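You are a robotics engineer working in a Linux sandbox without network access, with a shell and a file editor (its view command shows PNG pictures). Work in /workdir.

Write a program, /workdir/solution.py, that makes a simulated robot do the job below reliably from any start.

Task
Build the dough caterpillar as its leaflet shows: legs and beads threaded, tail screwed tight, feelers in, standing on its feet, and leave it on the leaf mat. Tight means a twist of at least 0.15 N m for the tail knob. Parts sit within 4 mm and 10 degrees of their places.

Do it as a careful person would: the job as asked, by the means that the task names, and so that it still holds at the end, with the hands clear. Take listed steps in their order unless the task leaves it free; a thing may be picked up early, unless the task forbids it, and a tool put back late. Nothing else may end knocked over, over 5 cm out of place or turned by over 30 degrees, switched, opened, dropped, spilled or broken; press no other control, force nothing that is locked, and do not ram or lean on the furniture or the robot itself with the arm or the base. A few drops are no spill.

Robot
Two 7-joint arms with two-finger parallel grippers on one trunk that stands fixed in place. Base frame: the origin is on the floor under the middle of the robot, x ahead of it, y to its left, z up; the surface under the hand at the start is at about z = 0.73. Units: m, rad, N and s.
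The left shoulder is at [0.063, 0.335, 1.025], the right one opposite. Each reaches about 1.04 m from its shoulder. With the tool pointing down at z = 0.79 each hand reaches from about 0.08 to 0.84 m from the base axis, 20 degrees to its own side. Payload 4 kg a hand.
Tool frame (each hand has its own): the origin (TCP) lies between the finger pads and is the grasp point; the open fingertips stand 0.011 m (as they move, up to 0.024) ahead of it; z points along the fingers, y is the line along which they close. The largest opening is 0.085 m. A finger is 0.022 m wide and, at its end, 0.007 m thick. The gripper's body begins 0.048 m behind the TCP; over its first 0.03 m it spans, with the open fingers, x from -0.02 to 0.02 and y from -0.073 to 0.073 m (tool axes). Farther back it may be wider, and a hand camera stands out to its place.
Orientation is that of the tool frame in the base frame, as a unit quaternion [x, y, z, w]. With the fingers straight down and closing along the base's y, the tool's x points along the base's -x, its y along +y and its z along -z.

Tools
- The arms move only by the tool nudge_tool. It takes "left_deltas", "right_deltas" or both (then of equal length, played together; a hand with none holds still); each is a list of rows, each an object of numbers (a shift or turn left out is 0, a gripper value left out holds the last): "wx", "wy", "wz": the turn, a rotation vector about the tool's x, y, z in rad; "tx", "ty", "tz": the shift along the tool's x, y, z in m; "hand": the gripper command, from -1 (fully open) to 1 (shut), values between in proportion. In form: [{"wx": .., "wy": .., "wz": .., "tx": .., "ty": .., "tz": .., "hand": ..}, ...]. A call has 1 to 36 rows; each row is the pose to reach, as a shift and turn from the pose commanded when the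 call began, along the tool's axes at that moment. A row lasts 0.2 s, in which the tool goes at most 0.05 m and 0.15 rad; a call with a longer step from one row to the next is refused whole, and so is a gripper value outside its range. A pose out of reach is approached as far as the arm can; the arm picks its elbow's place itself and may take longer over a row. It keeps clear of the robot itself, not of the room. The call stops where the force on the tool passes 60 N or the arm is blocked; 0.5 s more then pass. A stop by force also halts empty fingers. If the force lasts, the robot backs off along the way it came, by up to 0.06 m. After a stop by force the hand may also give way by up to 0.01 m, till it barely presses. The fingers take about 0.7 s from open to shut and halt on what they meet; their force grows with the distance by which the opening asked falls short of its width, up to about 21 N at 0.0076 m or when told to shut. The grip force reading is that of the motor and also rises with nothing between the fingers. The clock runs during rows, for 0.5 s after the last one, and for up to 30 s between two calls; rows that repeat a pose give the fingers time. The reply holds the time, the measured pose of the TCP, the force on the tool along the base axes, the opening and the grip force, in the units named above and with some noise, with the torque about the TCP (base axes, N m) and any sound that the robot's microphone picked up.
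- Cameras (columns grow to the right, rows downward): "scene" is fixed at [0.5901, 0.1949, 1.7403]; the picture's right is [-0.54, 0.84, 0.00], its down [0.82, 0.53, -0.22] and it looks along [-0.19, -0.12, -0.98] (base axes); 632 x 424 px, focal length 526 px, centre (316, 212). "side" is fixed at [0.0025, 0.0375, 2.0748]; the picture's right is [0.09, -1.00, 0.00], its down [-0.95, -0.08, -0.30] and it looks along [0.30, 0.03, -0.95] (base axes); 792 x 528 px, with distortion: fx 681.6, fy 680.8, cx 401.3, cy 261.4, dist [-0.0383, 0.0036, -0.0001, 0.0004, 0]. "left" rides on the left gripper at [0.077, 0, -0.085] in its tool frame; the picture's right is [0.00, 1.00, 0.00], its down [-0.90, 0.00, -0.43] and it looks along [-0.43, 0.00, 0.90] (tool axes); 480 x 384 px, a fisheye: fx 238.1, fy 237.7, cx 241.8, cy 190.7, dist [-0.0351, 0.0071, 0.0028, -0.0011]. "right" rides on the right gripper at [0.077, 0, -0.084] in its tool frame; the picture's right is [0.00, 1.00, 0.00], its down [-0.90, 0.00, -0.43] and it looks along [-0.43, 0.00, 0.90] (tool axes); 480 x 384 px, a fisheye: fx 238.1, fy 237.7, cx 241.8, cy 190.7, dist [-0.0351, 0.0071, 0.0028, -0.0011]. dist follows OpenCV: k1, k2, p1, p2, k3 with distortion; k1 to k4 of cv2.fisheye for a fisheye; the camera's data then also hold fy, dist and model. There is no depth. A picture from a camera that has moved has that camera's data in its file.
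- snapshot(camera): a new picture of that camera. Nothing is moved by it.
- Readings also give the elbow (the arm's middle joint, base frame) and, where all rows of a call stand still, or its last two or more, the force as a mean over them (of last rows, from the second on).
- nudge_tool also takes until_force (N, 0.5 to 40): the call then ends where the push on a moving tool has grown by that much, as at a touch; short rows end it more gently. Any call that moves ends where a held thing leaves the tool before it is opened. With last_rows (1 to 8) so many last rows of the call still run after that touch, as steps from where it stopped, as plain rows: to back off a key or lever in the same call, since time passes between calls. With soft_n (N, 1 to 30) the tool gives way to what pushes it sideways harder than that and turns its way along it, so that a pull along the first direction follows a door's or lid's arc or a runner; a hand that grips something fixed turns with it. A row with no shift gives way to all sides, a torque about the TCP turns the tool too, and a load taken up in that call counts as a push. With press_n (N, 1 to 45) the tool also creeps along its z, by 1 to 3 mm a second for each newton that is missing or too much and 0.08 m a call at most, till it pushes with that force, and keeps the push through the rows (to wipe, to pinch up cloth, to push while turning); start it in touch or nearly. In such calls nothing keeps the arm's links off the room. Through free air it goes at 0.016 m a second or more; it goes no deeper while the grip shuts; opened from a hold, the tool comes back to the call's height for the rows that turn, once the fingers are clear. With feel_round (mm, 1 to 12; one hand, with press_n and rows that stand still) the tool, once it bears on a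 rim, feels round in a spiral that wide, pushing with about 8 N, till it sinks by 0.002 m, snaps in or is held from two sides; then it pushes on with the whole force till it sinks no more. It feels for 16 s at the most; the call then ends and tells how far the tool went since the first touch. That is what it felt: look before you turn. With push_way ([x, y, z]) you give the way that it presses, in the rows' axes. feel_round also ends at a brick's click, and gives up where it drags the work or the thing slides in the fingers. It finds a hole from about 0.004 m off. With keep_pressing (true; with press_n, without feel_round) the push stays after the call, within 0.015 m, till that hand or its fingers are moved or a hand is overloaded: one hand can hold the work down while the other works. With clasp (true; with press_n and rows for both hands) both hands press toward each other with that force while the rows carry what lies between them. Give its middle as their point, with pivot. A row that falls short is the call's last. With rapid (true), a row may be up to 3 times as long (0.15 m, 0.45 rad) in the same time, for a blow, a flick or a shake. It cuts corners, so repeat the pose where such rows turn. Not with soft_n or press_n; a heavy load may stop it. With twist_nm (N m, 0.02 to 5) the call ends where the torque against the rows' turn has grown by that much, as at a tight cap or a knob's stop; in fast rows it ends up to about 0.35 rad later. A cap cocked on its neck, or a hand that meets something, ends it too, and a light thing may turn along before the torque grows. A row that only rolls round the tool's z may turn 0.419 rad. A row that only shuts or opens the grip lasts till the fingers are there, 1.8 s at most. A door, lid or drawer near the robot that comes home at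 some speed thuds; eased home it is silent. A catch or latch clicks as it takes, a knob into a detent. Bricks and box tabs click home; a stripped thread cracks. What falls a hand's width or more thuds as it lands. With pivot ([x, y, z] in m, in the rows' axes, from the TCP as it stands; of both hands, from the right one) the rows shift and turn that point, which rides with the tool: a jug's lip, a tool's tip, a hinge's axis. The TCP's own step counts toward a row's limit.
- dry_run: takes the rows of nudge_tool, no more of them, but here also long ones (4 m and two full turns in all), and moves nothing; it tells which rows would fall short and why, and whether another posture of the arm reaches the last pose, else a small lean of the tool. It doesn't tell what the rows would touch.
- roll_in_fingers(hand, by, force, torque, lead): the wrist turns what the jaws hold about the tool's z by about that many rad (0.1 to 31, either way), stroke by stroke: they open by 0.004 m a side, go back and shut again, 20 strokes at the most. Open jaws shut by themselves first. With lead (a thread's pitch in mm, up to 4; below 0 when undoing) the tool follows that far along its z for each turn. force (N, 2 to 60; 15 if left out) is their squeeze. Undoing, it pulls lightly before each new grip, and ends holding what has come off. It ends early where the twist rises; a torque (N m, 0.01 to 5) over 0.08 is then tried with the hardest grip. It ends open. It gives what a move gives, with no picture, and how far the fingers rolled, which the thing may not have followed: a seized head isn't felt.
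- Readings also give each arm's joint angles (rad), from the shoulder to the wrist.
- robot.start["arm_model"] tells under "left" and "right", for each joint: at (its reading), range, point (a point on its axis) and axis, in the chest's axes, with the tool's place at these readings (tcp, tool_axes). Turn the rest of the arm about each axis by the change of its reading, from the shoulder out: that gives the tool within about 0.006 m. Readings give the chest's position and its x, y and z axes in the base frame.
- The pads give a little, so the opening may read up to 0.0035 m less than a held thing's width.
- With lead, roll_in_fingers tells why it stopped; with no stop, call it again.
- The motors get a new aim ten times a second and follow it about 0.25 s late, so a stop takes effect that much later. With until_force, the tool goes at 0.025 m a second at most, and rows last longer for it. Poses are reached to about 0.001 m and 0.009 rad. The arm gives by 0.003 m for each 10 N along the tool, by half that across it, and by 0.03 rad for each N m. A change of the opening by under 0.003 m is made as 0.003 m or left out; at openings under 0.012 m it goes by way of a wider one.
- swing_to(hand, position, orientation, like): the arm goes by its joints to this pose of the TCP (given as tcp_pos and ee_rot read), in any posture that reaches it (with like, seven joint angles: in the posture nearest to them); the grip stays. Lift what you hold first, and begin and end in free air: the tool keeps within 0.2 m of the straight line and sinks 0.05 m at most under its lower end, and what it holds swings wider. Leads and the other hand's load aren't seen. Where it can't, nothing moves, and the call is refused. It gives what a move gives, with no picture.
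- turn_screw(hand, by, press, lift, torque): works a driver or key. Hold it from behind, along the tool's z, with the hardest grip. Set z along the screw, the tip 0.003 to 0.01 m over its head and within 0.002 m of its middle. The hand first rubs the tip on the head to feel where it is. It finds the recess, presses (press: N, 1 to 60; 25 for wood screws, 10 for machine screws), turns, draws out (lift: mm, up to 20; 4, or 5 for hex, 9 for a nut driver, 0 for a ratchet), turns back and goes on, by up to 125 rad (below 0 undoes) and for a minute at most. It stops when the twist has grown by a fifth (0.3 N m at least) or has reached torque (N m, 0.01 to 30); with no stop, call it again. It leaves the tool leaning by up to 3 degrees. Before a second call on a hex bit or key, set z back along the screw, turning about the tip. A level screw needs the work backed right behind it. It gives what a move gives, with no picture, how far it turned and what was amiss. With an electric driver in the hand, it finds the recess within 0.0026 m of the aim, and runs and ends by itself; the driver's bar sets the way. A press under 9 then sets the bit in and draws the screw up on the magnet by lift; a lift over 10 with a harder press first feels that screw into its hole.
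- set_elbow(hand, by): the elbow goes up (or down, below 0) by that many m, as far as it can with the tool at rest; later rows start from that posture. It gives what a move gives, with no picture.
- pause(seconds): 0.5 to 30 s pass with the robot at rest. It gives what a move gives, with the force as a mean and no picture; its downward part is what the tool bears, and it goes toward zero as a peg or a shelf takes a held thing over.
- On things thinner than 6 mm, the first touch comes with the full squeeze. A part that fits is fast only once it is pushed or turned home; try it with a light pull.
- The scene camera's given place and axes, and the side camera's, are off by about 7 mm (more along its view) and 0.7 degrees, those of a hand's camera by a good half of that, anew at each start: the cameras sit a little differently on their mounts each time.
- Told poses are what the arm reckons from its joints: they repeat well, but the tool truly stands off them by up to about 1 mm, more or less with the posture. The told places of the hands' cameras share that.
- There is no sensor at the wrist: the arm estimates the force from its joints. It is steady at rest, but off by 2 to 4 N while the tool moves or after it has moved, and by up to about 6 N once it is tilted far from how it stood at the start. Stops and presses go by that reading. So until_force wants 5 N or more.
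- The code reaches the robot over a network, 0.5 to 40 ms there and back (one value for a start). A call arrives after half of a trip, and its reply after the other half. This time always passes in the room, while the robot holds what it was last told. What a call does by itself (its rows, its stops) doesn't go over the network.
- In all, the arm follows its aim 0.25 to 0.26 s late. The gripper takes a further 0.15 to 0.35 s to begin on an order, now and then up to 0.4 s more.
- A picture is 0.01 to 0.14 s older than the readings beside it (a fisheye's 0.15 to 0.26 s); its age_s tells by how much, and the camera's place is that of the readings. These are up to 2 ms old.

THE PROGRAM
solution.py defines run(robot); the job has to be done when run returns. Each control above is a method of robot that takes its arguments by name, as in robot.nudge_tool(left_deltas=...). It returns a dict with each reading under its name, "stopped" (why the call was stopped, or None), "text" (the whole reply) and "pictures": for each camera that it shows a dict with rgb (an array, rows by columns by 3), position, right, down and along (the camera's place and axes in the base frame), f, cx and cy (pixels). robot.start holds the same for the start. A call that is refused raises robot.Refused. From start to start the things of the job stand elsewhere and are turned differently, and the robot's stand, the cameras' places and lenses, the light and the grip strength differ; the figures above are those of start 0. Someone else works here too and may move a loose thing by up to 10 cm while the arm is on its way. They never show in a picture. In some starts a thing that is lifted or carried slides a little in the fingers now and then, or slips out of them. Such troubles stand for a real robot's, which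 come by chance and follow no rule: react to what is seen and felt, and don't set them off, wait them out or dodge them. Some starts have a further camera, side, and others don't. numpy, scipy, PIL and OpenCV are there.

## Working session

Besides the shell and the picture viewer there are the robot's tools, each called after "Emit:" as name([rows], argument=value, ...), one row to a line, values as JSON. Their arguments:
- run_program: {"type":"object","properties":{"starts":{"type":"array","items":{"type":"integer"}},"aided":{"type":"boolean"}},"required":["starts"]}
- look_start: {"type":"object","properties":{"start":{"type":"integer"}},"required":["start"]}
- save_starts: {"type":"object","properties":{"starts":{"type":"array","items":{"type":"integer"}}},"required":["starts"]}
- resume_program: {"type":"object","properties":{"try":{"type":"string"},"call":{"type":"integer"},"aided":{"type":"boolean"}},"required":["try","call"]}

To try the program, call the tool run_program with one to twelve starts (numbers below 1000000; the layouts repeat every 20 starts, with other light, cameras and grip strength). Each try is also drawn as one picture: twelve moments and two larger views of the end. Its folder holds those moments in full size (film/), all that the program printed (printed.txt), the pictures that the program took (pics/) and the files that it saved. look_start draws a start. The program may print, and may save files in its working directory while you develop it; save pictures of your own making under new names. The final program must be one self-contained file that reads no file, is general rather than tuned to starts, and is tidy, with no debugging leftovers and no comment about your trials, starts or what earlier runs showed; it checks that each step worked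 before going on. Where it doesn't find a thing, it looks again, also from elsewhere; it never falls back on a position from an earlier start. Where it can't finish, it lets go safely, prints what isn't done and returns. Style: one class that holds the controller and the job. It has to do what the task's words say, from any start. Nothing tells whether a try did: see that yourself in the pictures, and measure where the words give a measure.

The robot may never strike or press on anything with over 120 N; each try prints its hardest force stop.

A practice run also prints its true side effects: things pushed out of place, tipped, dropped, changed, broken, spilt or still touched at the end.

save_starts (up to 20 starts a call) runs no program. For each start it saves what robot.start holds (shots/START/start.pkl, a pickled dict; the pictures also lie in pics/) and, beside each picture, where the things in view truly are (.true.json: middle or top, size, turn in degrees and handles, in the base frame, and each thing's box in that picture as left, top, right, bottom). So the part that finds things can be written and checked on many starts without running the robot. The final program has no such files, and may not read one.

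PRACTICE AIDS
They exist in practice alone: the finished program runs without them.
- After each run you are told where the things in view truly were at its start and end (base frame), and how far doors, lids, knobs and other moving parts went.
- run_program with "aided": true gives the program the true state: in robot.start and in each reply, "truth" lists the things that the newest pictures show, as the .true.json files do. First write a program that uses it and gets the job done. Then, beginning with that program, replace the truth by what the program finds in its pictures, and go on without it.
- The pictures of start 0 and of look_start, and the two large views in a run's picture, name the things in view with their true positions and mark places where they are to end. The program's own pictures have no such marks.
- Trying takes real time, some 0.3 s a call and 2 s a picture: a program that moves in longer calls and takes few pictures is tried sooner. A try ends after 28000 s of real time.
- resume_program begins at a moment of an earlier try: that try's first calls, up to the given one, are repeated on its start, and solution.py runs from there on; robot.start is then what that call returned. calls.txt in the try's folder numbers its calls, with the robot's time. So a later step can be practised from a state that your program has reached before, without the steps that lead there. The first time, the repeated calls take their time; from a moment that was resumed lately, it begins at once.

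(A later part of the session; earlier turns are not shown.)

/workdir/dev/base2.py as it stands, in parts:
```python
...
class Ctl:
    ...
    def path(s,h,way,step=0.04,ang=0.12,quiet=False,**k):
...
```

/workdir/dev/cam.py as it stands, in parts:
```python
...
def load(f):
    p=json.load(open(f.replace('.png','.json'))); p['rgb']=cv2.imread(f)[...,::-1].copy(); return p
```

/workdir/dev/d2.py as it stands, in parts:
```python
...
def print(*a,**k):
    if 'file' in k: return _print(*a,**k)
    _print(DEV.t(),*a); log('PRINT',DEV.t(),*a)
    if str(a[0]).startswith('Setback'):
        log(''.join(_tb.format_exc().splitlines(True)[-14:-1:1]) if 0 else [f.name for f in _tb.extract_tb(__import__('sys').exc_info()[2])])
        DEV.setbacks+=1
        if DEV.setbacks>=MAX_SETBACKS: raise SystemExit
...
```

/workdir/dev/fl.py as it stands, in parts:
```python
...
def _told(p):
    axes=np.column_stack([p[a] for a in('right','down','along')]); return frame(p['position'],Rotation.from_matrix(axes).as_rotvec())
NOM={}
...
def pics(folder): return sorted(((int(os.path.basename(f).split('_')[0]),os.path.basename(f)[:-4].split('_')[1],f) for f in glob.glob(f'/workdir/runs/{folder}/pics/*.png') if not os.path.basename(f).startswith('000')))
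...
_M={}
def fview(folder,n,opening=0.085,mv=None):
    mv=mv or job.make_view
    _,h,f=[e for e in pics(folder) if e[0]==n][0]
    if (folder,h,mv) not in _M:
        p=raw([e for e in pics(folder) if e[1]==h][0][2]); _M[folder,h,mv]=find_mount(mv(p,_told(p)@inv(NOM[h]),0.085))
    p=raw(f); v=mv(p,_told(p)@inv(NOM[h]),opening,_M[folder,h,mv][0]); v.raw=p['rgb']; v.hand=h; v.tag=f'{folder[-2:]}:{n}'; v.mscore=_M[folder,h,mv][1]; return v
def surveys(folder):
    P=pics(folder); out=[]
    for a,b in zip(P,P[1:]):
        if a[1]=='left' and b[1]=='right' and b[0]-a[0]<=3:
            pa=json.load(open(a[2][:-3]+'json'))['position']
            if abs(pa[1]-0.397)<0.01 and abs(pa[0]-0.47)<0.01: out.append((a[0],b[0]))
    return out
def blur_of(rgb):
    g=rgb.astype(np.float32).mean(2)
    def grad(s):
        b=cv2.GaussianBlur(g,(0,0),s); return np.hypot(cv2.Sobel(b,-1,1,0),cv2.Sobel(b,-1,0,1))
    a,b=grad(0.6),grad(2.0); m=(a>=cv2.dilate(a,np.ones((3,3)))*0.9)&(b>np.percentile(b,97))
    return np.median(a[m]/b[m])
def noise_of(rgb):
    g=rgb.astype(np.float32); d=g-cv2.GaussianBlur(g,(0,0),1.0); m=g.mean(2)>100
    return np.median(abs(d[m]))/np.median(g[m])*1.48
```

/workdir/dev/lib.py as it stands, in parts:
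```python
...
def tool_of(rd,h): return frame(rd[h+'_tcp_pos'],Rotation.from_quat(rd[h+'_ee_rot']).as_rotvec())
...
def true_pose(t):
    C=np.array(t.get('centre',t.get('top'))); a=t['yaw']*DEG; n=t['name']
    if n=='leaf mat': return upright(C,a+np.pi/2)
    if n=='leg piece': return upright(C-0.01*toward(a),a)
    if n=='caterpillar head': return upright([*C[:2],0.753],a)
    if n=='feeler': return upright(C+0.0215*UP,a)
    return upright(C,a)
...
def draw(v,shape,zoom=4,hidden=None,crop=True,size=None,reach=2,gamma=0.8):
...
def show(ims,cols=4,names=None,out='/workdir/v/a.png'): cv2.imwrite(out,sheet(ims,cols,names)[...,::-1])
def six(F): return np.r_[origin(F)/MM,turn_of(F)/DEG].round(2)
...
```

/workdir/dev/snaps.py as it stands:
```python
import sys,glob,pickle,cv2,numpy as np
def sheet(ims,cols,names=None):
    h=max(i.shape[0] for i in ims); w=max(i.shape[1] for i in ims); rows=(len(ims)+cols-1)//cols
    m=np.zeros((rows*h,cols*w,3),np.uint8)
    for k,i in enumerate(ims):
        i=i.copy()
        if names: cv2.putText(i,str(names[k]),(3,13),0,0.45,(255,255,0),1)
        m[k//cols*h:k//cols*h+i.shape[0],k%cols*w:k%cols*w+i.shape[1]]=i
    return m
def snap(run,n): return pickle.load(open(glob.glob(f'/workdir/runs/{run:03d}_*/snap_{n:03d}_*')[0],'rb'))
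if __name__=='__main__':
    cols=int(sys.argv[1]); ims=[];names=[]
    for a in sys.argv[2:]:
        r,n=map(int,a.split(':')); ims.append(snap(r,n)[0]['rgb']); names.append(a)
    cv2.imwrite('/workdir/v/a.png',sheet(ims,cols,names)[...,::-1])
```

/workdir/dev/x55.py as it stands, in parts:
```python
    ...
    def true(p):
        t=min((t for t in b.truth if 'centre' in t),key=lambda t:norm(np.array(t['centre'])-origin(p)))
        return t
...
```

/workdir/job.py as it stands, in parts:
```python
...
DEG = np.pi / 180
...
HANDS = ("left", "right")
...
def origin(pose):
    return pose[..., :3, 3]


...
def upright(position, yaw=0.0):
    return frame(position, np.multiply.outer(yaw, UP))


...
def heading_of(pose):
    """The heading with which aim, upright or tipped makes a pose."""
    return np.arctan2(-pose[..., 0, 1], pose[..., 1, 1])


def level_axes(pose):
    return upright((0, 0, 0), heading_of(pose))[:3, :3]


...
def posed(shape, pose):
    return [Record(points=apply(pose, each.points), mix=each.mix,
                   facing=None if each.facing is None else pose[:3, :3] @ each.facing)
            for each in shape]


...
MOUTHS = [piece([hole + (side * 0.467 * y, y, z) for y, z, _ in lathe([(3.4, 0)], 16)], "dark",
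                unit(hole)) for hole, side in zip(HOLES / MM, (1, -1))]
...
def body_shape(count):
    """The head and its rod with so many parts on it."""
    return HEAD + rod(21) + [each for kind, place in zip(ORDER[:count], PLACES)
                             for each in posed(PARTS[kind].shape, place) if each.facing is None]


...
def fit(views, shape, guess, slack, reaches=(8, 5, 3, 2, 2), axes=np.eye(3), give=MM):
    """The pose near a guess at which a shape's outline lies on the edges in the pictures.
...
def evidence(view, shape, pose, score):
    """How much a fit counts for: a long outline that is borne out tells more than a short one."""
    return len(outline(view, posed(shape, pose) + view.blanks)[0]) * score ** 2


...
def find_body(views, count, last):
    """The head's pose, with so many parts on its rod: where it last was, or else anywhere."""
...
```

```bash
cd /workdir && cat dev/fl.py; echo ------; cat dev/t75.py; echo -----; cat dev/pp.py; ls runs | tail -24; cat runs/063_start76/printed.txt; ls src
```

```text
exec(open('/workdir/dev/lib.py').read())
_v=shot('058_start56',0)
def _told(p):
    axes=np.column_stack([p[a] for a in('right','down','along')]); return frame(p['position'],Rotation.from_matrix(axes).as_rotvec())
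NOM={}
for _h in HANDS:
    _f=sorted(glob.glob(f'/workdir/runs/058_start56/snap_*_{_h}_*'))[0]; _p,_rd,_,_=pickle.load(open(_f,'rb')); NOM[_h]=inv(tool_of(_rd,_h))@_told(_p)
def pics(folder): return sorted(((int(os.path.basename(f).split('_')[0]),os.path.basename(f)[:-4].split('_')[1],f) for f in glob.glob(f'/workdir/runs/{folder}/pics/*.png') if not os.path.basename(f).startswith('000')))
def raw(f):
    p=json.load(open(f[:-3]+'json')); p['rgb']=cv2.imread(f)[...,::-1].copy(); return p
_M={}
def fview(folder,n,opening=0.085,mv=None):
    mv=mv or job.make_view
    _,h,f=[e for e in pics(folder) if e[0]==n][0]
    if (folder,h,mv) not in _M:
        p=raw([e for e in pics(folder) if e[1]==h][0][2]); _M[folder,h,mv]=find_mount(mv(p,_told(p)@inv(NOM[h]),0.085))
    p=raw(f); v=mv(p,_told(p)@inv(NOM[h]),opening,_M[folder,h,mv][0]); v.raw=p['rgb']; v.hand=h; v.tag=f'{folder[-2:]}:{n}'; v.mscore=_M[folder,h,mv][1]; return v
def surveys(folder):
    P=pics(folder); out=[]
    for a,b in zip(P,P[1:]):
        if a[1]=='left' and b[1]=='right' and b[0]-a[0]<=3:
            pa=json.load(open(a[2][:-3]+'json'))['position']
            if abs(pa[1]-0.397)<0.01 and abs(pa[0]-0.47)<0.01: out.append((a[0],b[0]))
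    return out
def blur_of(rgb):
    g=rgb.astype(np.float32).mean(2)
    def grad(s):
        b=cv2.GaussianBlur(g,(0,0),s); return np.hypot(cv2.Sobel(b,-1,1,0),cv2.Sobel(b,-1,0,1))
    a,b=grad(0.6),grad(2.0); m=(a>=cv2.dilate(a,np.ones((3,3)))*0.9)&(b>np.percentile(b,97))
    return np.median(a[m]/b[m])
def noise_of(rgb):
    g=rgb.astype(np.float32); d=g-cv2.GaussianBlur(g,(0,0),1.0); m=g.mean(2)>100
    return np.median(abs(d[m]))/np.median(g[m])*1.48
------
exec(open('dev/fl.py').read())
for d in sorted(glob.glob('runs/06[03]_*')):
    folder=d[5:]; S=surveys(folder); vs=[fview(folder,n) for n in S[0]]
    body=find_body(vs,0,None)[0]
    sc=fit(vs,body_shape(0),body,(6,6,.5,.1,.1,.1))[1]
    n=[e[0] for e in pics(folder) if e[0]>S[0][1]][0]; v=fview(folder,n)
    b,s=fit([v],body_shape(0),body,(1,3,.5,.1,.1,.1),axes=level_axes(v.tool))
    fits=[fit([v],MOUTHS,g,(0.1,0.1,0.7,0.1,0.1,4),(4,2,2)) for g in upright(origin(b),np.arange(-40,41,5)*DEG)]
    bb,ms=max(fits,key=lambda f:evidence(v,MOUTHS,*f))
    print(folder,'sharp',[round(float(blur_of(x.raw)),2) for x in vs],'noise',[round(float(noise_of(x.raw)),3) for x in vs],'mount',[round(x.mscore,2) for x in vs],f'body {sc:.2f} face {s:.2f} mouths {ms:.2f} {heading_of(bb)/DEG:.0f}',v.hand,len(S),flush=True)
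-----
import sys,glob,cv2,numpy as np
sys.path.insert(0,'/workdir/dev')
from snaps import sheet
folder,cols=sys.argv[1],int(sys.argv[2]); ims=[];names=[]
for n in sys.argv[3:]:
    f=glob.glob(f'/workdir/runs/{folder}*/pics/{int(n):03d}_*.png')[0]; ims.append(cv2.imread(f)); names.append(f.split('/')[-1])
cv2.imwrite('/workdir/v/a.png',sheet(ims,cols,names))
059_start47
059_start61
059_start64
059_start66
060_start68
060_start69
060_start70
060_start71
060_start72
060_start73
061_start41
061_start64
062_start41
062_start64
063_start74
063_start75
063_start76
063_start77
063_start78
063_start79
063_start80
063_start81
063_start82
063_start83
Setback: the head isn't where it was.
Setback: the head isn't where it was.
Setback: the head isn't where it was.
Setback: the head isn't where it was.
Setback: no head is to be seen.
Setback: no head is to be seen.
Setback: no head is to be seen.
Setback: no head is to be seen.
Setback: no head is to be seen.
Setback: no head is to be seen.
Setback: no head is to be seen.
Setback: no head is to be seen.
Setback: no head is to be seen.
Not done: setting up the head, threading the legs and beads, putting on the tail knob, screwing the tail tight, standing it on its feet, putting in the feelers
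a_geometry.py
b_shapes.py
c_seeing.py
d_finding.py
e_arms.py
f_control.py
g_job.py
z_run.py
```

```bash
cd /workdir && cat dev/lib.py; ls runs/063_start76/pics/*.png | wc -l; ls runs/063_start76/pics/*.png | xargs -n1 basename | tr '\n' ' '; python3 dev/pp.py 063_start76 2 28 1049 1051; nproc
```

```text
import sys,glob,pickle,json,os,time
sys.path.insert(0,'/workdir/dev')
src=''.join(open(f).read() for f in sorted(glob.glob('/workdir/src/[a-y]_*.py')))
open(f'/workdir/job{os.getpid()}.tmp','w').write(src); os.replace(f'/workdir/job{os.getpid()}.tmp','/workdir/job.py')
sys.path.insert(0,'/workdir')
from job import *
import job
from snaps import sheet,snap
np.set_printoptions(precision=4,suppress=True,linewidth=200)
def tool_of(rd,h): return frame(rd[h+'_tcp_pos'],Rotation.from_quat(rd[h+'_ee_rot']).as_rotvec())
def start_view(s,h,mount=None):
    st=pickle.load(open(f'/workdir/shots/{s}/start.pkl','rb'))
    v=make_view(st['pictures'][h],tool_of(st,h),st[h+'_gripper_width'],mount); v.raw=st['pictures'][h]['rgb']
    return v,json.load(open(f'/workdir/shots/{s}/pics/000_{h}.true.json'))['things']
def snap_view(run,n,mounts=None):
    f=glob.glob(f'/workdir/runs/{run:03d}_*/snap_{n:03d}_*')[0]; h='left' if '_left_' in f else 'right'
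    p,rd,tr=pickle.load(open(f,'rb'))
    v=make_view(p,tool_of(rd,h),rd[h+'_gripper_width'],mounts[h] if mounts else None); v.raw=p['rgb']; v.hand=h; v.tag=os.path.basename(f)[5:-4]
    return v,tr
def colour_at(v,C):
    px=project(v,np.array([C+[.016*np.cos(a),.016*np.sin(a),.012] for a in range(6)]))
    c=sample(v,px[None]); return max(('blue','orange','red'),key=lambda k:coloured(c,k).sum())
def true_pose(t):
    C=np.array(t.get('centre',t.get('top'))); a=t['yaw']*DEG; n=t['name']
    if n=='leaf mat': return upright(C,a+np.pi/2)
    if n=='leg piece': return upright(C-0.01*toward(a),a)
    if n=='caterpillar head': return upright([*C[:2],0.753],a)
    if n=='feeler': return upright(C+0.0215*UP,a)
    return upright(C,a)
def true_shape(v,t):
    n=t['name']
    if n=='dough bead': return PARTS[colour_at(v,np.array(t['centre']))].shape
    return {'leg piece':LEG,'caterpillar head':body_shape(0),'feeler':FEELER,'tail knob':KNOB}.get(n)
def draw(v,shape,zoom=4,hidden=None,crop=True,size=None,reach=2,gamma=0.8):
    pts,px,nm,mx=outline(v,shape+v.blanks)
    im=(255*(v.raw/255.)**gamma).astype('u1')
    if not len(px): return im
    off,w=edges(v,px,nm,mx,reach)
    lo=np.maximum(px.min(0)-12,0).astype(int) if crop else np.array([0,0]); hi=(px.max(0)+12).astype(int) if crop else np.array([480,384])
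    im=im[lo[1]:hi[1],lo[0]:hi[0]]
    if size: zoom=size/max(im.shape[:2])
    im=cv2.resize(im,None,fx=zoom,fy=zoom,interpolation=cv2.INTER_CUBIC)
    for p,o,k in zip(px,off,w):
        q=((p-lo+0.5)*zoom-0.5); cv2.circle(im,tuple(np.round(q*8).astype(int)),9,(0,255,0) if k>.5 and abs(o)<1 else (255,0,255),-1,cv2.LINE_AA,3)
    return im
def show(ims,cols=4,names=None,out='/workdir/v/a.png'): cv2.imwrite(out,sheet(ims,cols,names)[...,::-1])
def six(F): return np.r_[origin(F)/MM,turn_of(F)/DEG].round(2)
def run_view(folder,n,mounts):
    f=glob.glob(f'/workdir/runs/{folder}/snap_{n:03d}_*')[0]; h='left' if '_left_' in f else 'right'
    p,rd,tr=pickle.load(open(f,'rb'))
    v=make_view(p,tool_of(rd,h),rd[h+'_gripper_width'],mounts[h]); v.raw=p['rgb']; v.hand=h; v.tag=os.path.basename(f)[5:-4]; v.rd=rd
    return v,tr
MOUNTS=pickle.load(open('/workdir/v/mounts2.pkl','rb'))
NAMES={'leg':'leg piece','knob':'tail knob','feeler':'feeler','blue':'dough bead','orange':'dough bead','red':'dough bead'}
def yaw_of(p): return np.arctan2(p[1,0],p[0,0])
def shot(folder,n):
    f=(glob.glob(f'/workdir/runs/{folder}/snap_{n:03d}_*') or glob.glob(f'/workdir/runs/{folder}*/snap_{n:03d}_*'))[0]; h='left' if '_left_' in f else 'right'
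    p,rd,tr,st=pickle.load(open(f,'rb')); p['rgb']=cv2.imdecode(p['rgb'],1)
    v=make_view(p,tool_of(rd,h),rd[h+'_gripper_width'],st['mounts'].get(h)); v.raw=p['rgb']; v.hand=h; v.tag=os.path.basename(f)[5:-4]; v.rd=rd; v.truth=tr; v.st=Record(**st)
    return v
def builder_of(v):
    b=Builder.__new__(Builder); vars(b).update(vars(v.st)); b.readings=v.rd; b.views=[]; b.leaflet.spots=(); return b
def raws(folder,ns,cols=4):
    vs=[shot(folder,n) for n in ns]; show([v.raw for v in vs],cols,[v.tag[:40] for v in vs])
220
000_left.png 000_right.png 000_scene.png 000_side.png 016_left.png 018_right.png 020_left.png 022_right.png 028_left.png 040_right.png 055_left.png 057_right.png 063_left.png 074_right.png 089_left.png 091_right.png 096_left.png 1005_right.png 1011_left.png 1016_left.png 1029_left.png 1032_left.png 1035_left.png 1039_left.png 1042_left.png 1049_left.png 1051_right.png 1055_left.png 1061_right.png 1068_left.png 1077_right.png 1082_left.png 1084_right.png 1088_left.png 108_right.png 1094_right.png 1101_left.png 1109_right.png 1114_left.png 1117_right.png 1121_left.png 1127_right.png 1134_left.png 1142_right.png 1147_left.png 1149_right.png 1153_left.png 1159_right.png 1167_left.png 1175_right.png 1180_left.png 1182_right.png 1186_left.png 1192_right.png 1199_left.png 1207_right.png 1213_left.png 1215_right.png 1219_left.png 1225_right.png 122_left.png 1232_left.png 1240_right.png 124_right.png 129_left.png 138_left.png 140_right.png 145_left.png 155_right.png 169_left.png 171_right.png 175_left.png 185_left.png 187_right.png 191_left.png 202_right.png 215_left.png 217_right.png 221_left.png 231_right.png 244_left.png 246_right.png 251_left.png 259_left.png 261_right.png 266_left.png 276_right.png 288_left.png 290_right.png 295_left.png 305_right.png 317_left.png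 319_right.png 324_left.png 333_right.png 346_left.png 348_right.png 352_left.png 361_left.png 363_right.png 367_left.png 377_right.png 389_left.png 391_right.png 396_left.png 405_right.png 418_left.png 420_right.png 424_left.png 433_right.png 446_left.png 448_right.png 452_left.png 458_right.png 465_left.png 474_right.png 487_left.png 489_right.png 493_left.png 501_left.png 503_right.png 509_right.png 513_right.png 523_right.png 526_right.png 529_right.png 533_right.png 536_right.png 545_left.png 547_right.png 552_right.png 556_right.png 569_right.png 572_right.png 575_right.png 579_right.png 583_right.png 591_left.png 593_right.png 597_right.png 601_right.png 615_right.png 618_right.png 621_right.png 625_right.png 628_right.png 635_left.png 637_right.png 641_left.png 647_right.png 654_left.png 658_left.png 667_left.png 675_left.png 677_right.png 682_right.png 686_right.png 697_right.png 700_right.png 703_right.png 707_right.png 710_right.png 718_left.png 720_right.png 724_right.png 728_right.png 742_right.png 745_right.png 748_right.png 752_right.png 755_right.png 762_left.png 764_right.png 768_left.png 774_right.png 781_left.png 790_right.png 795_left.png 797_right.png 801_left.png 807_right.png 811_left.png 813_right.png 818_left.png 823_left.png 836_left.png 839_left.png 842_left.png 846_left.png 849_left.png 857_left.png 859_right.png 863_right.png 867_right.png 878_right.png 881_right.png 884_right.png 888_right.png 891_right.png 898_left.png 900_right.png 904_left.png 917_left.png 919_right.png 923_left.png 929_right.png 937_left.png 945_right.png 950_left.png 952_right.png 956_left.png 962_right.png 969_left.png 978_right.png 983_left.png 985_right.png 989_left.png 993_left.png 995_right.png 999_left.png 2
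```

View /workdir/v/a.png

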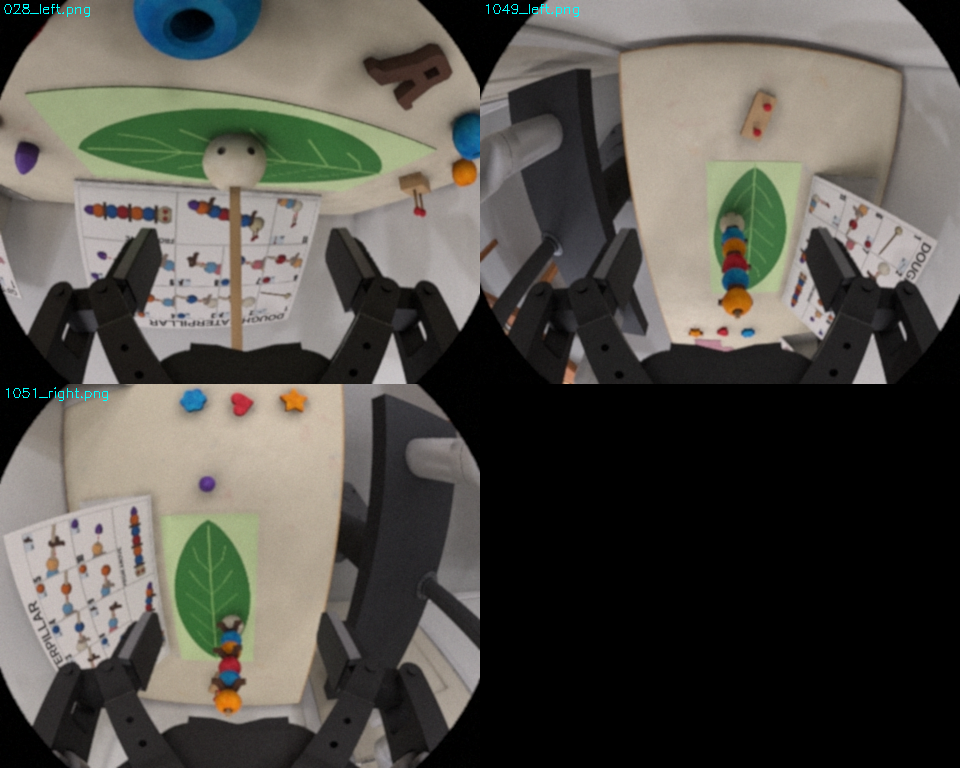

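```bash
cd /workdir && cat > dev/t76.py <<'EOF'
exec(open('dev/fl.py').read())
base=job.make_view
def variant(k,s=1.6):
    def mv(picture,tool,opening,mount=None):
        v=base(picture,tool,opening,mount)
        v.rgb=v.rgb+k*(v.rgb-cv2.GaussianBlur(v.rgb,(0,0),s)); return v
    return mv
VAR={k:variant(k) for k in (0,0.7,1.4)}
for folder in sys.argv[1:]:
    S=surveys(folder); n=[e[0] for e in pics(folder) if e[0]>S[1][1]][0]
    for k,mv in VAR.items():
        vs=[fview(folder,m,mv=mv) for m in S[1]]
        body=find_body(vs,0,None)[0]
        sc=fit(vs,body_shape(0),body,(6,6,.5,.1,.1,.1))[1]
        v=fview(folder,n,mv=mv)
        b,s=fit([v],body_shape(0),body,(1,3,.5,.1,.1,.1),axes=level_axes(v.tool))
        fits=[fit([v],MOUTHS,g,(0.1,0.1,0.7,0.1,0.1,4),(4,2,2)) for g in upright(origin(b),np.arange(-40,41,5)*DEG)]
        bb,ms=max(fits,key=lambda f:evidence(v,MOUTHS,*f))
        print(folder,k,'sharp',[round(float(blur_of(x.raw)),2) for x in vs],'noise',[round(float(noise_of(x.raw)),3) for x in vs],'mount',[round(float(x.mscore),2) for x in vs],f'body {sc:.2f} face {s:.2f} mouths {ms:.2f} {heading_of(bb)/DEG:.0f}',v.hand,n,six(b)[:2],flush=True)
EOF
(python3 dev/t76.py 063_start76 063_start77 063_start74 063_start75 063_start78 > v/o1.txt 2>&1 &  python3 dev/t76.py 063_start81 063_start79 063_start80 063_start82 063_start83 > v/o2.txt 2>&1; wait); cat v/o1.txt v/o2.txt
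```

```text
063_start76 0 sharp [1.76, 1.72] noise [0.01, 0.011] mount [0.45, 0.45] body 0.54 face 0.03 mouths 0.41 -16 left 28 [506.02  23.3 ]
063_start76 0.7 sharp [1.76, 1.72] noise [0.01, 0.011] mount [0.45, 0.45] body 0.54 face 0.03 mouths 0.37 -16 left 28 [506.58  23.54]
063_start76 1.4 sharp [1.76, 1.72] noise [0.01, 0.011] mount [0.46, 0.46] body 0.55 face 0.10 mouths 0.56 -8 left 28 [505.79  26.89]
063_start77 0 sharp [2.02, 2.15] noise [0.007, 0.015] mount [0.45, 0.44] body 0.62 face 0.55 mouths 0.85 17 left 28 [517.86  82.84]
063_start77 0.7 sharp [2.02, 2.15] noise [0.007, 0.015] mount [0.46, 0.45] body 0.62 face 0.56 mouths 0.85 17 left 28 [517.94  82.85]
063_start77 1.4 sharp [2.02, 2.15] noise [0.007, 0.015] mount [0.47, 0.49] body 0.63 face 0.56 mouths 0.87 17 left 28 [518.1  82.9]
063_start74 0 sharp [2.07, 2.26] noise [0.006, 0.006] mount [0.48, 0.43] body 0.78 face 0.58 mouths 0.90 24 left 26 [551.53  53.06]
063_start74 0.7 sharp [2.07, 2.26] noise [0.006, 0.006] mount [0.49, 0.45] body 0.77 face 0.58 mouths 0.90 24 left 26 [551.54  53.08]
063_start74 1.4 sharp [2.07, 2.26] noise [0.006, 0.006] mount [0.5, 0.48] body 0.75 face 0.59 mouths 0.91 24 left 26 [551.49  53.1 ]
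063_start75 0 sharp [2.19, 2.11] noise [0.006, 0.009] mount [0.47, 0.43] body 0.75 face 0.59 mouths 0.91 -16 left 26 [538.98  94.79]
063_start75 0.7 sharp [2.19, 2.11] noise [0.006, 0.009] mount [0.49, 0.44] body 0.75 face 0.60 mouths 0.94 -16 left 26 [539.01  94.81]
063_start75 1.4 sharp [2.19, 2.11] noise [0.006, 0.009] mount [0.51, 0.48] body 0.74 face 0.60 mouths 0.95 -16 left 26 [538.97  94.81]
063_start78 0 sharp [2.06, 2.37] noise [0.019, 0.006] mount [0.45, 0.45] body 0.80 face 0.57 mouths 0.92 6 left 26 [545.46  68.11]
063_start78 0.7 sharp [2.06, 2.37] noise [0.019, 0.006] mount [0.47, 0.49] body 0.79 face 0.57 mouths 0.92 7 left 26 [545.54  68.13]
063_start78 1.4 sharp [2.06, 2.37] noise [0.019, 0.006] mount [0.5, 0.52] body 0.79 face 0.58 mouths 0.92 7 left 26 [545.54  68.11]
063_start81 0 sharp [2.18, 1.86] noise [0.011, 0.012] mount [0.48, 0.45] body 0.61 face 0.62 mouths 0.70 23 left 28 [504.46  78.44]
063_start81 0.7 sharp [2.18, 1.86] noise [0.011, 0.012] mount [0.5, 0.45] body 0.61 face 0.62 mouths 0.70 23 left 28 [504.3  78.4]
063_start81 1.4 sharp [2.18, 1.86] noise [0.011, 0.012] mount [0.52, 0.47] body 0.62 face 0.62 mouths 0.70 23 left 28 [504.3   78.41]
063_start79 0 sharp [2.29, 2.24] noise [0.012, 0.008] mount [0.46, 0.46] body 0.76 face 0.52 mouths 0.87 11 left 26 [570.53  71.84]
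063_start79 0.7 sharp [2.29, 2.24] noise [0.012, 0.008] mount [0.49, 0.48] body 0.75 face 0.52 mouths 0.88 11 left 26 [570.52  71.85]
063_start79 1.4 sharp [2.29, 2.24] noise [0.012, 0.008] mount [0.52, 0.51] body 0.75 face 0.52 mouths 0.90 11 left 26 [570.64  71.87]
063_start80 0 sharp [2.36, 1.7] noise [0.007, 0.012] mount [0.5, 0.44] body 0.82 face 0.54 mouths 0.90 -6 right 26 [522.91  -4.64]
063_start80 0.7 sharp [2.36, 1.7] noise [0.007, 0.012] mount [0.53, 0.45] body 0.81 face 0.54 mouths 0.92 -6 right 26 [522.99  -4.67]
063_start80 1.4 sharp [2.36, 1.7] noise [0.007, 0.012] mount [0.56, 0.46] body 0.80 face 0.54 mouths 0.94 -6 right 26 [522.97  -4.67]
063_start82 0 sharp [2.16, 2.03] noise [0.007, 0.01] mount [0.48, 0.45] body 0.74 face 0.58 mouths 0.88 -8 left 27 [541.81  79.45]
063_start82 0.7 sharp [2.16, 2.03] noise [0.007, 0.01] mount [0.49, 0.46] body 0.73 face 0.59 mouths 0.90 -8 left 27 [541.81  79.47]
063_start82 1.4 sharp [2.16, 2.03] noise [0.007, 0.01] mount [0.51, 0.48] body 0.74 face 0.60 mouths 0.92 -8 left 27 [541.83  79.5 ]
063_start83 0 sharp [1.92, 1.86] noise [0.005, 0.008] mount [0.43, 0.44] body 0.87 face 0.63 mouths 0.90 33 left 27 [510.9   86.88]
063_start83 0.7 sharp [1.92, 1.86] noise [0.005, 0.008] mount [0.44, 0.44] body 0.88 face 0.63 mouths 0.91 33 left 27 [510.89  86.87]
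063_start83 1.4 sharp [1.92, 1.86] noise [0.005, 0.008] mount [0.45, 0.45] body 0.87 face 0.64 mouths 0.93 33 left 27 [510.93  86.89]
```

Emit:
save_starts(starts=[74,75,76,77,78,79,80,81,82,83])

```text
shots/74: start.pkl, pics/000_scene.true.json, pics/000_right.true.json, pics/000_left.true.json, pics/000_side.true.json
shots/75: start.pkl, pics/000_scene.true.json, pics/000_right.true.json, pics/000_left.true.json, pics/000_side.true.json
shots/76: start.pkl, pics/000_scene.true.json, pics/000_right.true.json, pics/000_left.true.json, pics/000_side.true.json
shots/77: start.pkl, pics/000_scene.true.json, pics/000_right.true.json, pics/000_left.true.json, pics/000_side.true.json
shots/78: start.pkl, pics/000_scene.true.json, pics/000_right.true.json, pics/000_left.true.json, pics/000_side.true.json
shots/79: start.pkl, pics/000_scene.true.json, pics/000_right.true.json, pics/000_left.true.json, pics/000_side.true.json
shots/80: start.pkl, pics/000_scene.true.json, pics/000_right.true.json, pics/000_left.true.json, pics/000_side.true.json
shots/81: start.pkl, pics/000_scene.true.json, pics/000_right.true.json, pics/000_left.true.json, pics/000_side.true.json
shots/82: start.pkl, pics/000_scene.true.json, pics/000_right.true.json, pics/000_left.true.json, pics/000_side.true.json
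shots/83: start.pkl, pics/000_scene.true.json, pics/000_right.true.json, pics/000_left.true.json, pics/000_side.true.json
```

```bash
cd /workdir && ls runs/063_start76 && head -c 2500 runs/063_start76/calls.txt && cat > dev/t77.py <<'EOF'
exec(open('dev/fl.py').read())
ims=[];names=[]
for folder in sys.argv[1:]:
    S=surveys(folder); n=[e[0] for e in pics(folder) if e[0]>S[1][1]][0]
    vs=[fview(folder,m) for m in S[1]]
    body=find_body(vs,0,None)[0]
    v=fview(folder,n)
    print(folder,six(body),[six(inv(NOM[h])@_M[folder,h,job.make_view][0]) for h in HANDS])
    for x in vs+[v]:
        ims.append(draw(x,posed(body_shape(0),body),size=420)); names.append(x.tag)
show(ims,6,names)
EOF
python3 dev/t77.py 063_start76 063_start77 063_start81 063_start83
```

```text
calls.txt
film
film.png
pics
printed.txt
solution.py
1 1.2 s nudge_tool
2 2.2 s nudge_tool
3 5.3 s nudge_tool
4 6.0 s nudge_tool
5 13.7 s swing_to
6 14.4 s nudge_tool
7 15.3 s nudge_tool
8 20.1 s nudge_tool
9 23.4 s nudge_tool
10 24.1 s nudge_tool
11 25.1 s pause
12 25.2 s snapshot
13 26.5 s pause
14 26.5 s snapshot
15 27.8 s pause
16 27.8 s snapshot
17 28.9 s pause
18 28.9 s snapshot
19 34.2 s nudge_tool
20 38.9 s nudge_tool
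21 39.9 s pause
22 39.9 s snapshot
23 40.7 s nudge_tool
24 43.7 s nudge_tool
25 49.4 s nudge_tool
26 52.5 s nudge_tool
27 53.2 s nudge_tool
28 56.2 s swing_to
29 60.9 s nudge_tool
30 61.9 s pause
31 61.9 s snapshot
32 63.3 s nudge_tool
33 66.2 s nudge_tool
34 68.0 s nudge_tool
35 69.0 s nudge_tool
36 72.5 s nudge_tool
37 73.7 s nudge_tool
38 74.8 s nudge_tool
39 78.5 s nudge_tool
40 81.9 s nudge_tool
41 83.0 s nudge_tool
42 84.0 s pause
43 84.0 s snapshot
44 85.1 s pause
45 85.1 s snapshot
46 90.3 s nudge_tool
47 95.4 s nudge_tool
48 96.4 s pause
49 96.4 s snapshot
50 97.2 s nudge_tool
51 100.1 s nudge_tool
52 105.9 s nudge_tool
53 109.0 s nudge_tool
54 109.7 s nudge_tool
55 113.3 s swing_to
56 117.9 s nudge_tool
57 118.9 s pause
58 118.9 s snapshot
59 120.3 s nudge_tool
60 123.2 s nudge_tool
61 125.4 s nudge_tool
62 127.0 s nudge_tool
63 131.4 s nudge_tool
64 132.3 s nudge_tool
65 133.5 s nudge_tool
66 137.0 s nudge_tool
67 140.4 s nudge_tool
68 141.5 s nudge_tool
69 142.6 s pause
70 142.6 s snapshot
71 143.6 s pause
72 143.6 s snapshot
73 148.9 s nudge_tool
74 153.9 s nudge_tool
75 154.9 s pause
76 154.9 s snapshot
77 155.7 s nudge_tool
78 158.7 s nudge_tool
79 164.4 s nudge_tool
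80 167.5 s nudge_tool
81 168.2 s nudge_tool
82 171.8 s swing_to
83 176.4 s nudge_tool
84 177.4 s pause
85 177.5 s snapshot
86 179.0 s nudge_tool
87 181.9 s nudge_tool
88 183.9 s nudge_tool
89 184.8 s nudge_tool
90 188.4 s nudge_tool
91 189.6 s nudge_tool
92 190.7 s nudge_tool
93 194.3 s nudge_tool
94 197.7 s nudge_tool
95 198.8 s nudge_tool
96 199.8 s pause
97 199.8 s snapshot
98 200.9 s pause
99 200.9 s snapshot
100 206.2 s nudge_tool
101 211.1 s nudge_tool
102 212.2 s pause
103 212.2 s snapshot
104 212.9 s nudge_tool
105 215.9 s nudge_tool
106 221.6 s nudge_tool
107 224.7 s nudge_tool
108 225.4 s nudge_tool
109 229.0 s swing_to
110 230.0 s pause
111 230.1 s snapshot
112 231.1 s pause
113 231.1 s snapshot
114 236.4 s nudge_tool
115 241.4 s nudge_tool
116 242.4 s pause
117 242.5 s snapshot
118 243.3 s nudge_tool
119 246.2 s nudge_tool
120 251.9 s nudge_tool
121 255.1 s nudge_tool
122 255.8 s nudge_tool
123 25063_start76 [506.55  21.55 753.04  -0.    -0.02   0.  ] [array([-1.88,  3.22,  6.2 ,  0.17,  0.13, -0.04]), array([ 0.99,  1.57, -1.54, -0.06,  0.21,  0.15])]
063_start77 [518.83  83.31 753.02   0.01   0.01   0.  ] [array([-1.55,  2.82,  4.66,  0.05, -0.12, -0.21]), array([-2.6 ,  3.81,  4.33, -0.04,  0.09, -0.02])]
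063_start81 [505.38  75.29 753.     0.01   0.    -0.  ] [array([-2.06, -1.13, -1.66,  0.25,  0.75, -0.42]), array([ 0.54,  0.32, -2.21, -0.31,  0.47,  0.12])]
063_start83 [510.72  88.46 752.8   -0.01  -0.01   0.  ] [array([-1.27,  5.67,  4.35,  0.24,  0.19, -0.62]), array([-2.59,  2.35,  4.45, -0.12,  0.11, -0.19])]
```

View /workdir/v/a.png

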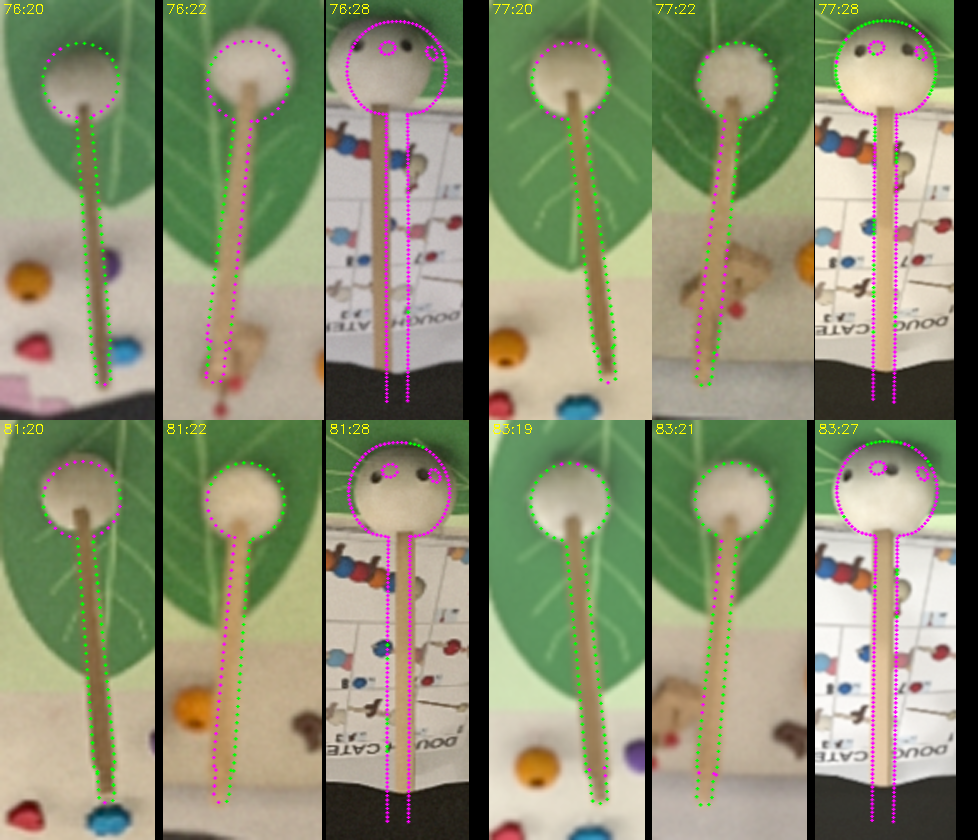

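```bash
cd /workdir && cat > dev/t78.py <<'EOF'
exec(open('dev/fl.py').read())
def truth(s):
    T={}
    for c in ('scene','side','left','right'):
        f=f'/workdir/shots/{s}/pics/000_{c}.true.json'
        if os.path.exists(f):
            for t in json.load(open(f))['things']: T[t['name'],tuple(np.round(t.get('centre',t.get('top')),3))]=t
    return list(T.values())
if __name__=='__main__':
  for s in range(74,84):
    folder=f'063_start{s}'; S=surveys(folder)
    vs=[fview(folder,m) for m in S[1]]
    T=truth(s); head=true_pose([t for t in T if t['name']=='caterpillar head'][0])
    body=find_body(vs,0,None)[0]
    out=[]
    for v in vs:
        p,sc=fit([v],body_shape(0),head,(8,8,.3,.1,.1,.1),(12,8,5,3,2,2)); out.append(f'{v.hand} {(six(p)-six(head))[:2].round(1)} {sc:.2f}')
    print(s,'both',(six(body)-six(head))[:2].round(1),*out,[six(inv(NOM[h])@_M[folder,h,job.make_view][0]) for h in HANDS],flush=True)
EOF
python3 dev/t78.py; cat runs/063_start76/pics/016_left.json runs/063_start83/pics/019_left.json runs/063_start76/pics/018_right.json
```

```text
74 both [ 0.1 -0.7] left [-0.3  1.9] 0.87 right [-0.2 -1.3] 0.85 [array([-0.34,  2.35,  1.64,  0.13,  0.21, -0.05]), array([-0.66,  0.22,  3.94, -0.28,  0.03, -0.21])]
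75 both [-0.6 -3.1] left [-2.5  1.7] 0.85 right [-0.1 -2.4] 0.93 [array([-3.86,  1.03, -4.91,  0.43,  0.22, -0.43]), array([-0.78, -0.24,  4.36, -0.5 , -0.27,  0.12])]
76 both [3.6 7.6] left [ 4.5 -0.2] 0.87 right [ 0.4 -2.9] 0.83 [array([-1.88,  3.22,  6.2 ,  0.17,  0.13, -0.04]), array([ 0.99,  1.57, -1.54, -0.06,  0.21,  0.15])]
77 both [-0.2 -1.7] left [-1.2  2.8] 0.91 right [ 1.1 -1. ] 0.76 [array([-1.55,  2.82,  4.66,  0.05, -0.12, -0.21]), array([-2.6 ,  3.81,  4.33, -0.04,  0.09, -0.02])]
78 both [ 0.1 -4.3] left [-1.5  0.2] 0.82 right [ 0.8 -2.7] 0.92 [array([ 1.31,  1.57,  7.09,  0.12, -0.07, -0.14]), array([ 2.7 , -0.21,  0.2 ,  0.23,  0.34,  0.34])]
79 both [ 0.5 -0.9] left [-0.4  2.7] 0.89 right [-0.3 -4. ] 0.90 [array([-1.42, -1.96,  3.31,  0.21,  0.16,  0.08]), array([-2.99, -3.72, -7.22, -0.35,  0.19, -0.05])]
80 both [-0.2 -0.8] left [-1.   4.5] 0.94 right [-0.  -0.6] 0.86 [array([-3.3 , -0.95,  2.58,  0.09,  0.17, -0.21]), array([-1.55,  2.73,  0.33, -0.14, -0.02, -0.31])]
81 both [-0.6 -3.7] left [-1.7  2.6] 0.88 right [ 1.4 -1.7] 0.81 [array([-2.06, -1.13, -1.66,  0.25,  0.75, -0.42]), array([ 0.54,  0.32, -2.21, -0.31,  0.47,  0.12])]
82 both [ 2.1 -3.3] left [0.6 2.6] 0.86 right [ 2.8 -2.6] 0.83 [array([-1.93,  5.07, -4.28, -0.1 ,  0.26, -0.37]), array([-2.46, -1.71, -5.59,  0.18,  0.34, -0.17])]
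83 both [0.7 0.5] left [0.8 0.9] 0.86 right [ 0.6 -1.2] 0.84 [array([-1.27,  5.67,  4.35,  0.24,  0.19, -0.62]), array([-2.59,  2.35,  4.45, -0.12,  0.11, -0.19])]
{"position": [0.4703, 0.3977, 1.1941], "right": [1.0, 0.0028, 0.0013], "down": [0.002, -0.9004, 0.435], "along": [0.0025, -0.435, -0.9004], "f": 238.1, "cx": 241.8, "cy": 190.7, "fy": 237.7, "dist": [-0.0351, 0.0071, 0.0028, -0.0011], "model": "fisheye", "age_s": 0.215}{"position": [0.4701, 0.3971, 1.1948], "right": [1.0, 0.0011, 0.0044], "down": [-0.0009, -0.9027, 0.4303], "along": [0.0044, -0.4303, -0.9027], "f": 238.1, "cx": 241.8, "cy": 190.7, "fy": 237.7, "dist": [-0.0351, 0.0071, 0.0028, -0.0011], "model": "fisheye", "age_s": 0.221}{"position": [0.47, -0.2466, 1.1945], "right": [-1.0, -0.0035, -0.0004], "down": [-0.0033, 0.9041, 0.4274], "along": [-0.0011, 0.4274, -0.9041], "f": 238.1, "cx": 241.8, "cy": 190.7, "fy": 237.7, "dist": [-0.0351, 0.0071, 0.0028, -0.0011], "model": "fisheye", "age_s": 0.187}
```

```bash
cd /workdir && python3 - <<'EOF'
s=open('dev/fl.py').read()
s=s.replace("_M={}\n","""_M={}
def nom(folder,h):
    st=pickle.load(open(f'/workdir/shots/{folder.split("start")[1]}/start.pkl','rb')); return inv(tool_of(st,h))@_told(st['pictures'][h])
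""").replace("inv(NOM[h]),0.085","inv(nom(folder,h)),0.085").replace("inv(NOM[h]),opening","inv(nom(folder,h)),opening")
open('dev/fl.py','w').write(s)
EOF
cat > dev/t79.py <<'EOF'
exec(open('dev/fl.py').read())
for s in range(74,84): print(s,[six(inv(NOM[h])@nom(f'063_start{s}',h)) for h in HANDS])
EOF
python3 dev/t79.py; python3 dev/t78.py; python3 dev/t76.py 063_start76
```

```text
74 [array([-1.32,  0.75,  0.34,  0.06,  0.01, -0.02]), array([-0.16, -0.09, -0.04, -0.03, -0.06,  0.09])]
75 [array([-0.17,  0.07, -0.09,  0.16, -0.02,  0.09]), array([-0.22, -0.09, -0.04,  0.08, -0.01,  0.03])]
76 [array([-0.22,  1.1 ,  0.29,  0.04,  0.03, -0.16]), array([-0.32,  0.  , -0.  , -0.  , -0.06, -0.04])]
77 [array([-0.92,  0.88,  0.3 ,  0.06, -0.01,  0.03]), array([-0.15, -0.18,  0.14, -0.06, -0.11,  0.06])]
78 [array([-1.42, -0.11, -0.18, -0.06, -0.09, -0.07]), array([ 0.11,  0.35,  0.05, -0.09, -0.03, -0.02])]
79 [array([-0.1 ,  0.29, -0.09, -0.04, -0.09, -0.07]), array([-0.22,  0.18,  0.09, -0.1 , -0.07, -0.07])]
80 [array([-1.1 ,  0.87,  0.24,  0.12, -0.03,  0.03]), array([ 0.04,  0.  ,  0.22,  0.02, -0.03,  0.09])]
81 [array([-0.81,  0.47,  0.22, -0.03,  0.05,  0.04]), array([-0.03,  0.17, -0.04,  0.01, -0.1 ,  0.01])]
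82 [array([-0.05,  0.69,  0.15, -0.04, -0.03, -0.15]), array([-0.2 , -0.27,  0.09, -0.14, -0.05, -0.08])]
83 [array([-1.07,  0.39,  0.4 , -0.07,  0.04, -0.05]), array([ 0.04, -0.05, -0.13, -0.1 , -0.01,  0.07])]
74 both [0.6 2.7] left [0.9 2.1] 0.88 right [-1.  -1.3] 0.85 [array([-0.35,  2.36,  1.64,  0.14,  0.22, -0.05]), array([-0.65,  0.21,  3.94, -0.29,  0.02, -0.21])]
75 both [-0.8 -1.6] left [-1.8  0.6] 0.85 right [-0.4 -1.5] 0.93 [array([-3.86,  1.06, -4.93,  0.46,  0.22, -0.43]), array([-0.78, -0.22,  4.35, -0.48, -0.27,  0.12])]
76 both [ 2.9 10. ] left [4.  0.3] 0.87 right [-0.3 -3. ] 0.83 [array([-1.9 ,  3.23,  6.19,  0.18,  0.13, -0.04]), array([ 0.99,  1.58, -1.55, -0.05,  0.21,  0.15])]
77 both [ 0.3 -0.1] left [-0.1  3.2] 0.91 right [-0.1 -1.3] 0.76 [array([-1.55,  2.83,  4.65,  0.06, -0.12, -0.21]), array([-2.59,  3.79,  4.33, -0.05,  0.08, -0.02])]
78 both [ 0.9 -2.9] left [0.2 0.8] 0.82 right [ 0.6 -4. ] 0.92 [array([ 1.31,  1.56,  7.1 ,  0.1 , -0.07, -0.14]), array([ 2.71, -0.23,  0.21,  0.22,  0.33,  0.34])]
79 both [0.7 0.9] left [0.1 3.2] 0.88 right [-1.  -5.4] 0.90 [array([-1.41, -1.97,  3.31,  0.2 ,  0.15,  0.08]), array([-2.98, -3.75, -7.21, -0.37,  0.18, -0.05])]
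80 both [0.6 3.3] left [0.5 4. ] 0.94 right [-0.3 -0.4] 0.87 [array([-3.3 , -0.93,  2.57,  0.1 ,  0.17, -0.21]), array([-1.55,  2.73,  0.32, -0.13, -0.02, -0.31])]
81 both [-0.1 -2.3] left [-1.1  3.3] 0.88 right [ 0.6 -1.8] 0.80 [array([-2.07, -1.14, -1.65,  0.24,  0.76, -0.42]), array([ 0.55,  0.33, -2.21, -0.3 ,  0.46,  0.12])]
82 both [ 2.2 -3.9] left [0.5 3.4] 0.85 right [ 2.4 -3.5] 0.84 [array([-1.93,  5.07, -4.28, -0.1 ,  0.26, -0.37]), array([-2.45, -1.75, -5.56,  0.15,  0.33, -0.17])]
83 both [1.  2.3] left [1.3 2. ] 0.86 right [ 0.3 -2. ] 0.84 [array([-1.23,  5.66,  4.36,  0.24,  0.16, -0.62]), array([-2.59,  2.33,  4.47, -0.14,  0.11, -0.19])]
063_start76 0 sharp [1.76, 1.72] noise [0.01, 0.011] mount [0.45, 0.45] body 0.54 face 0.02 mouths 0.40 -42 left 28 [505.45  25.7 ]
063_start76 0.7 sharp [1.76, 1.72] noise [0.01, 0.011] mount [0.45, 0.45] body 0.54 face 0.05 mouths 0.44 -40 left 28 [505.32  26.78]
063_start76 1.4 sharp [1.76, 1.72] noise [0.01, 0.011] mount [0.46, 0.46] body 0.55 face 0.10 mouths 0.48 -40 left 28 [505.28  26.81]
```

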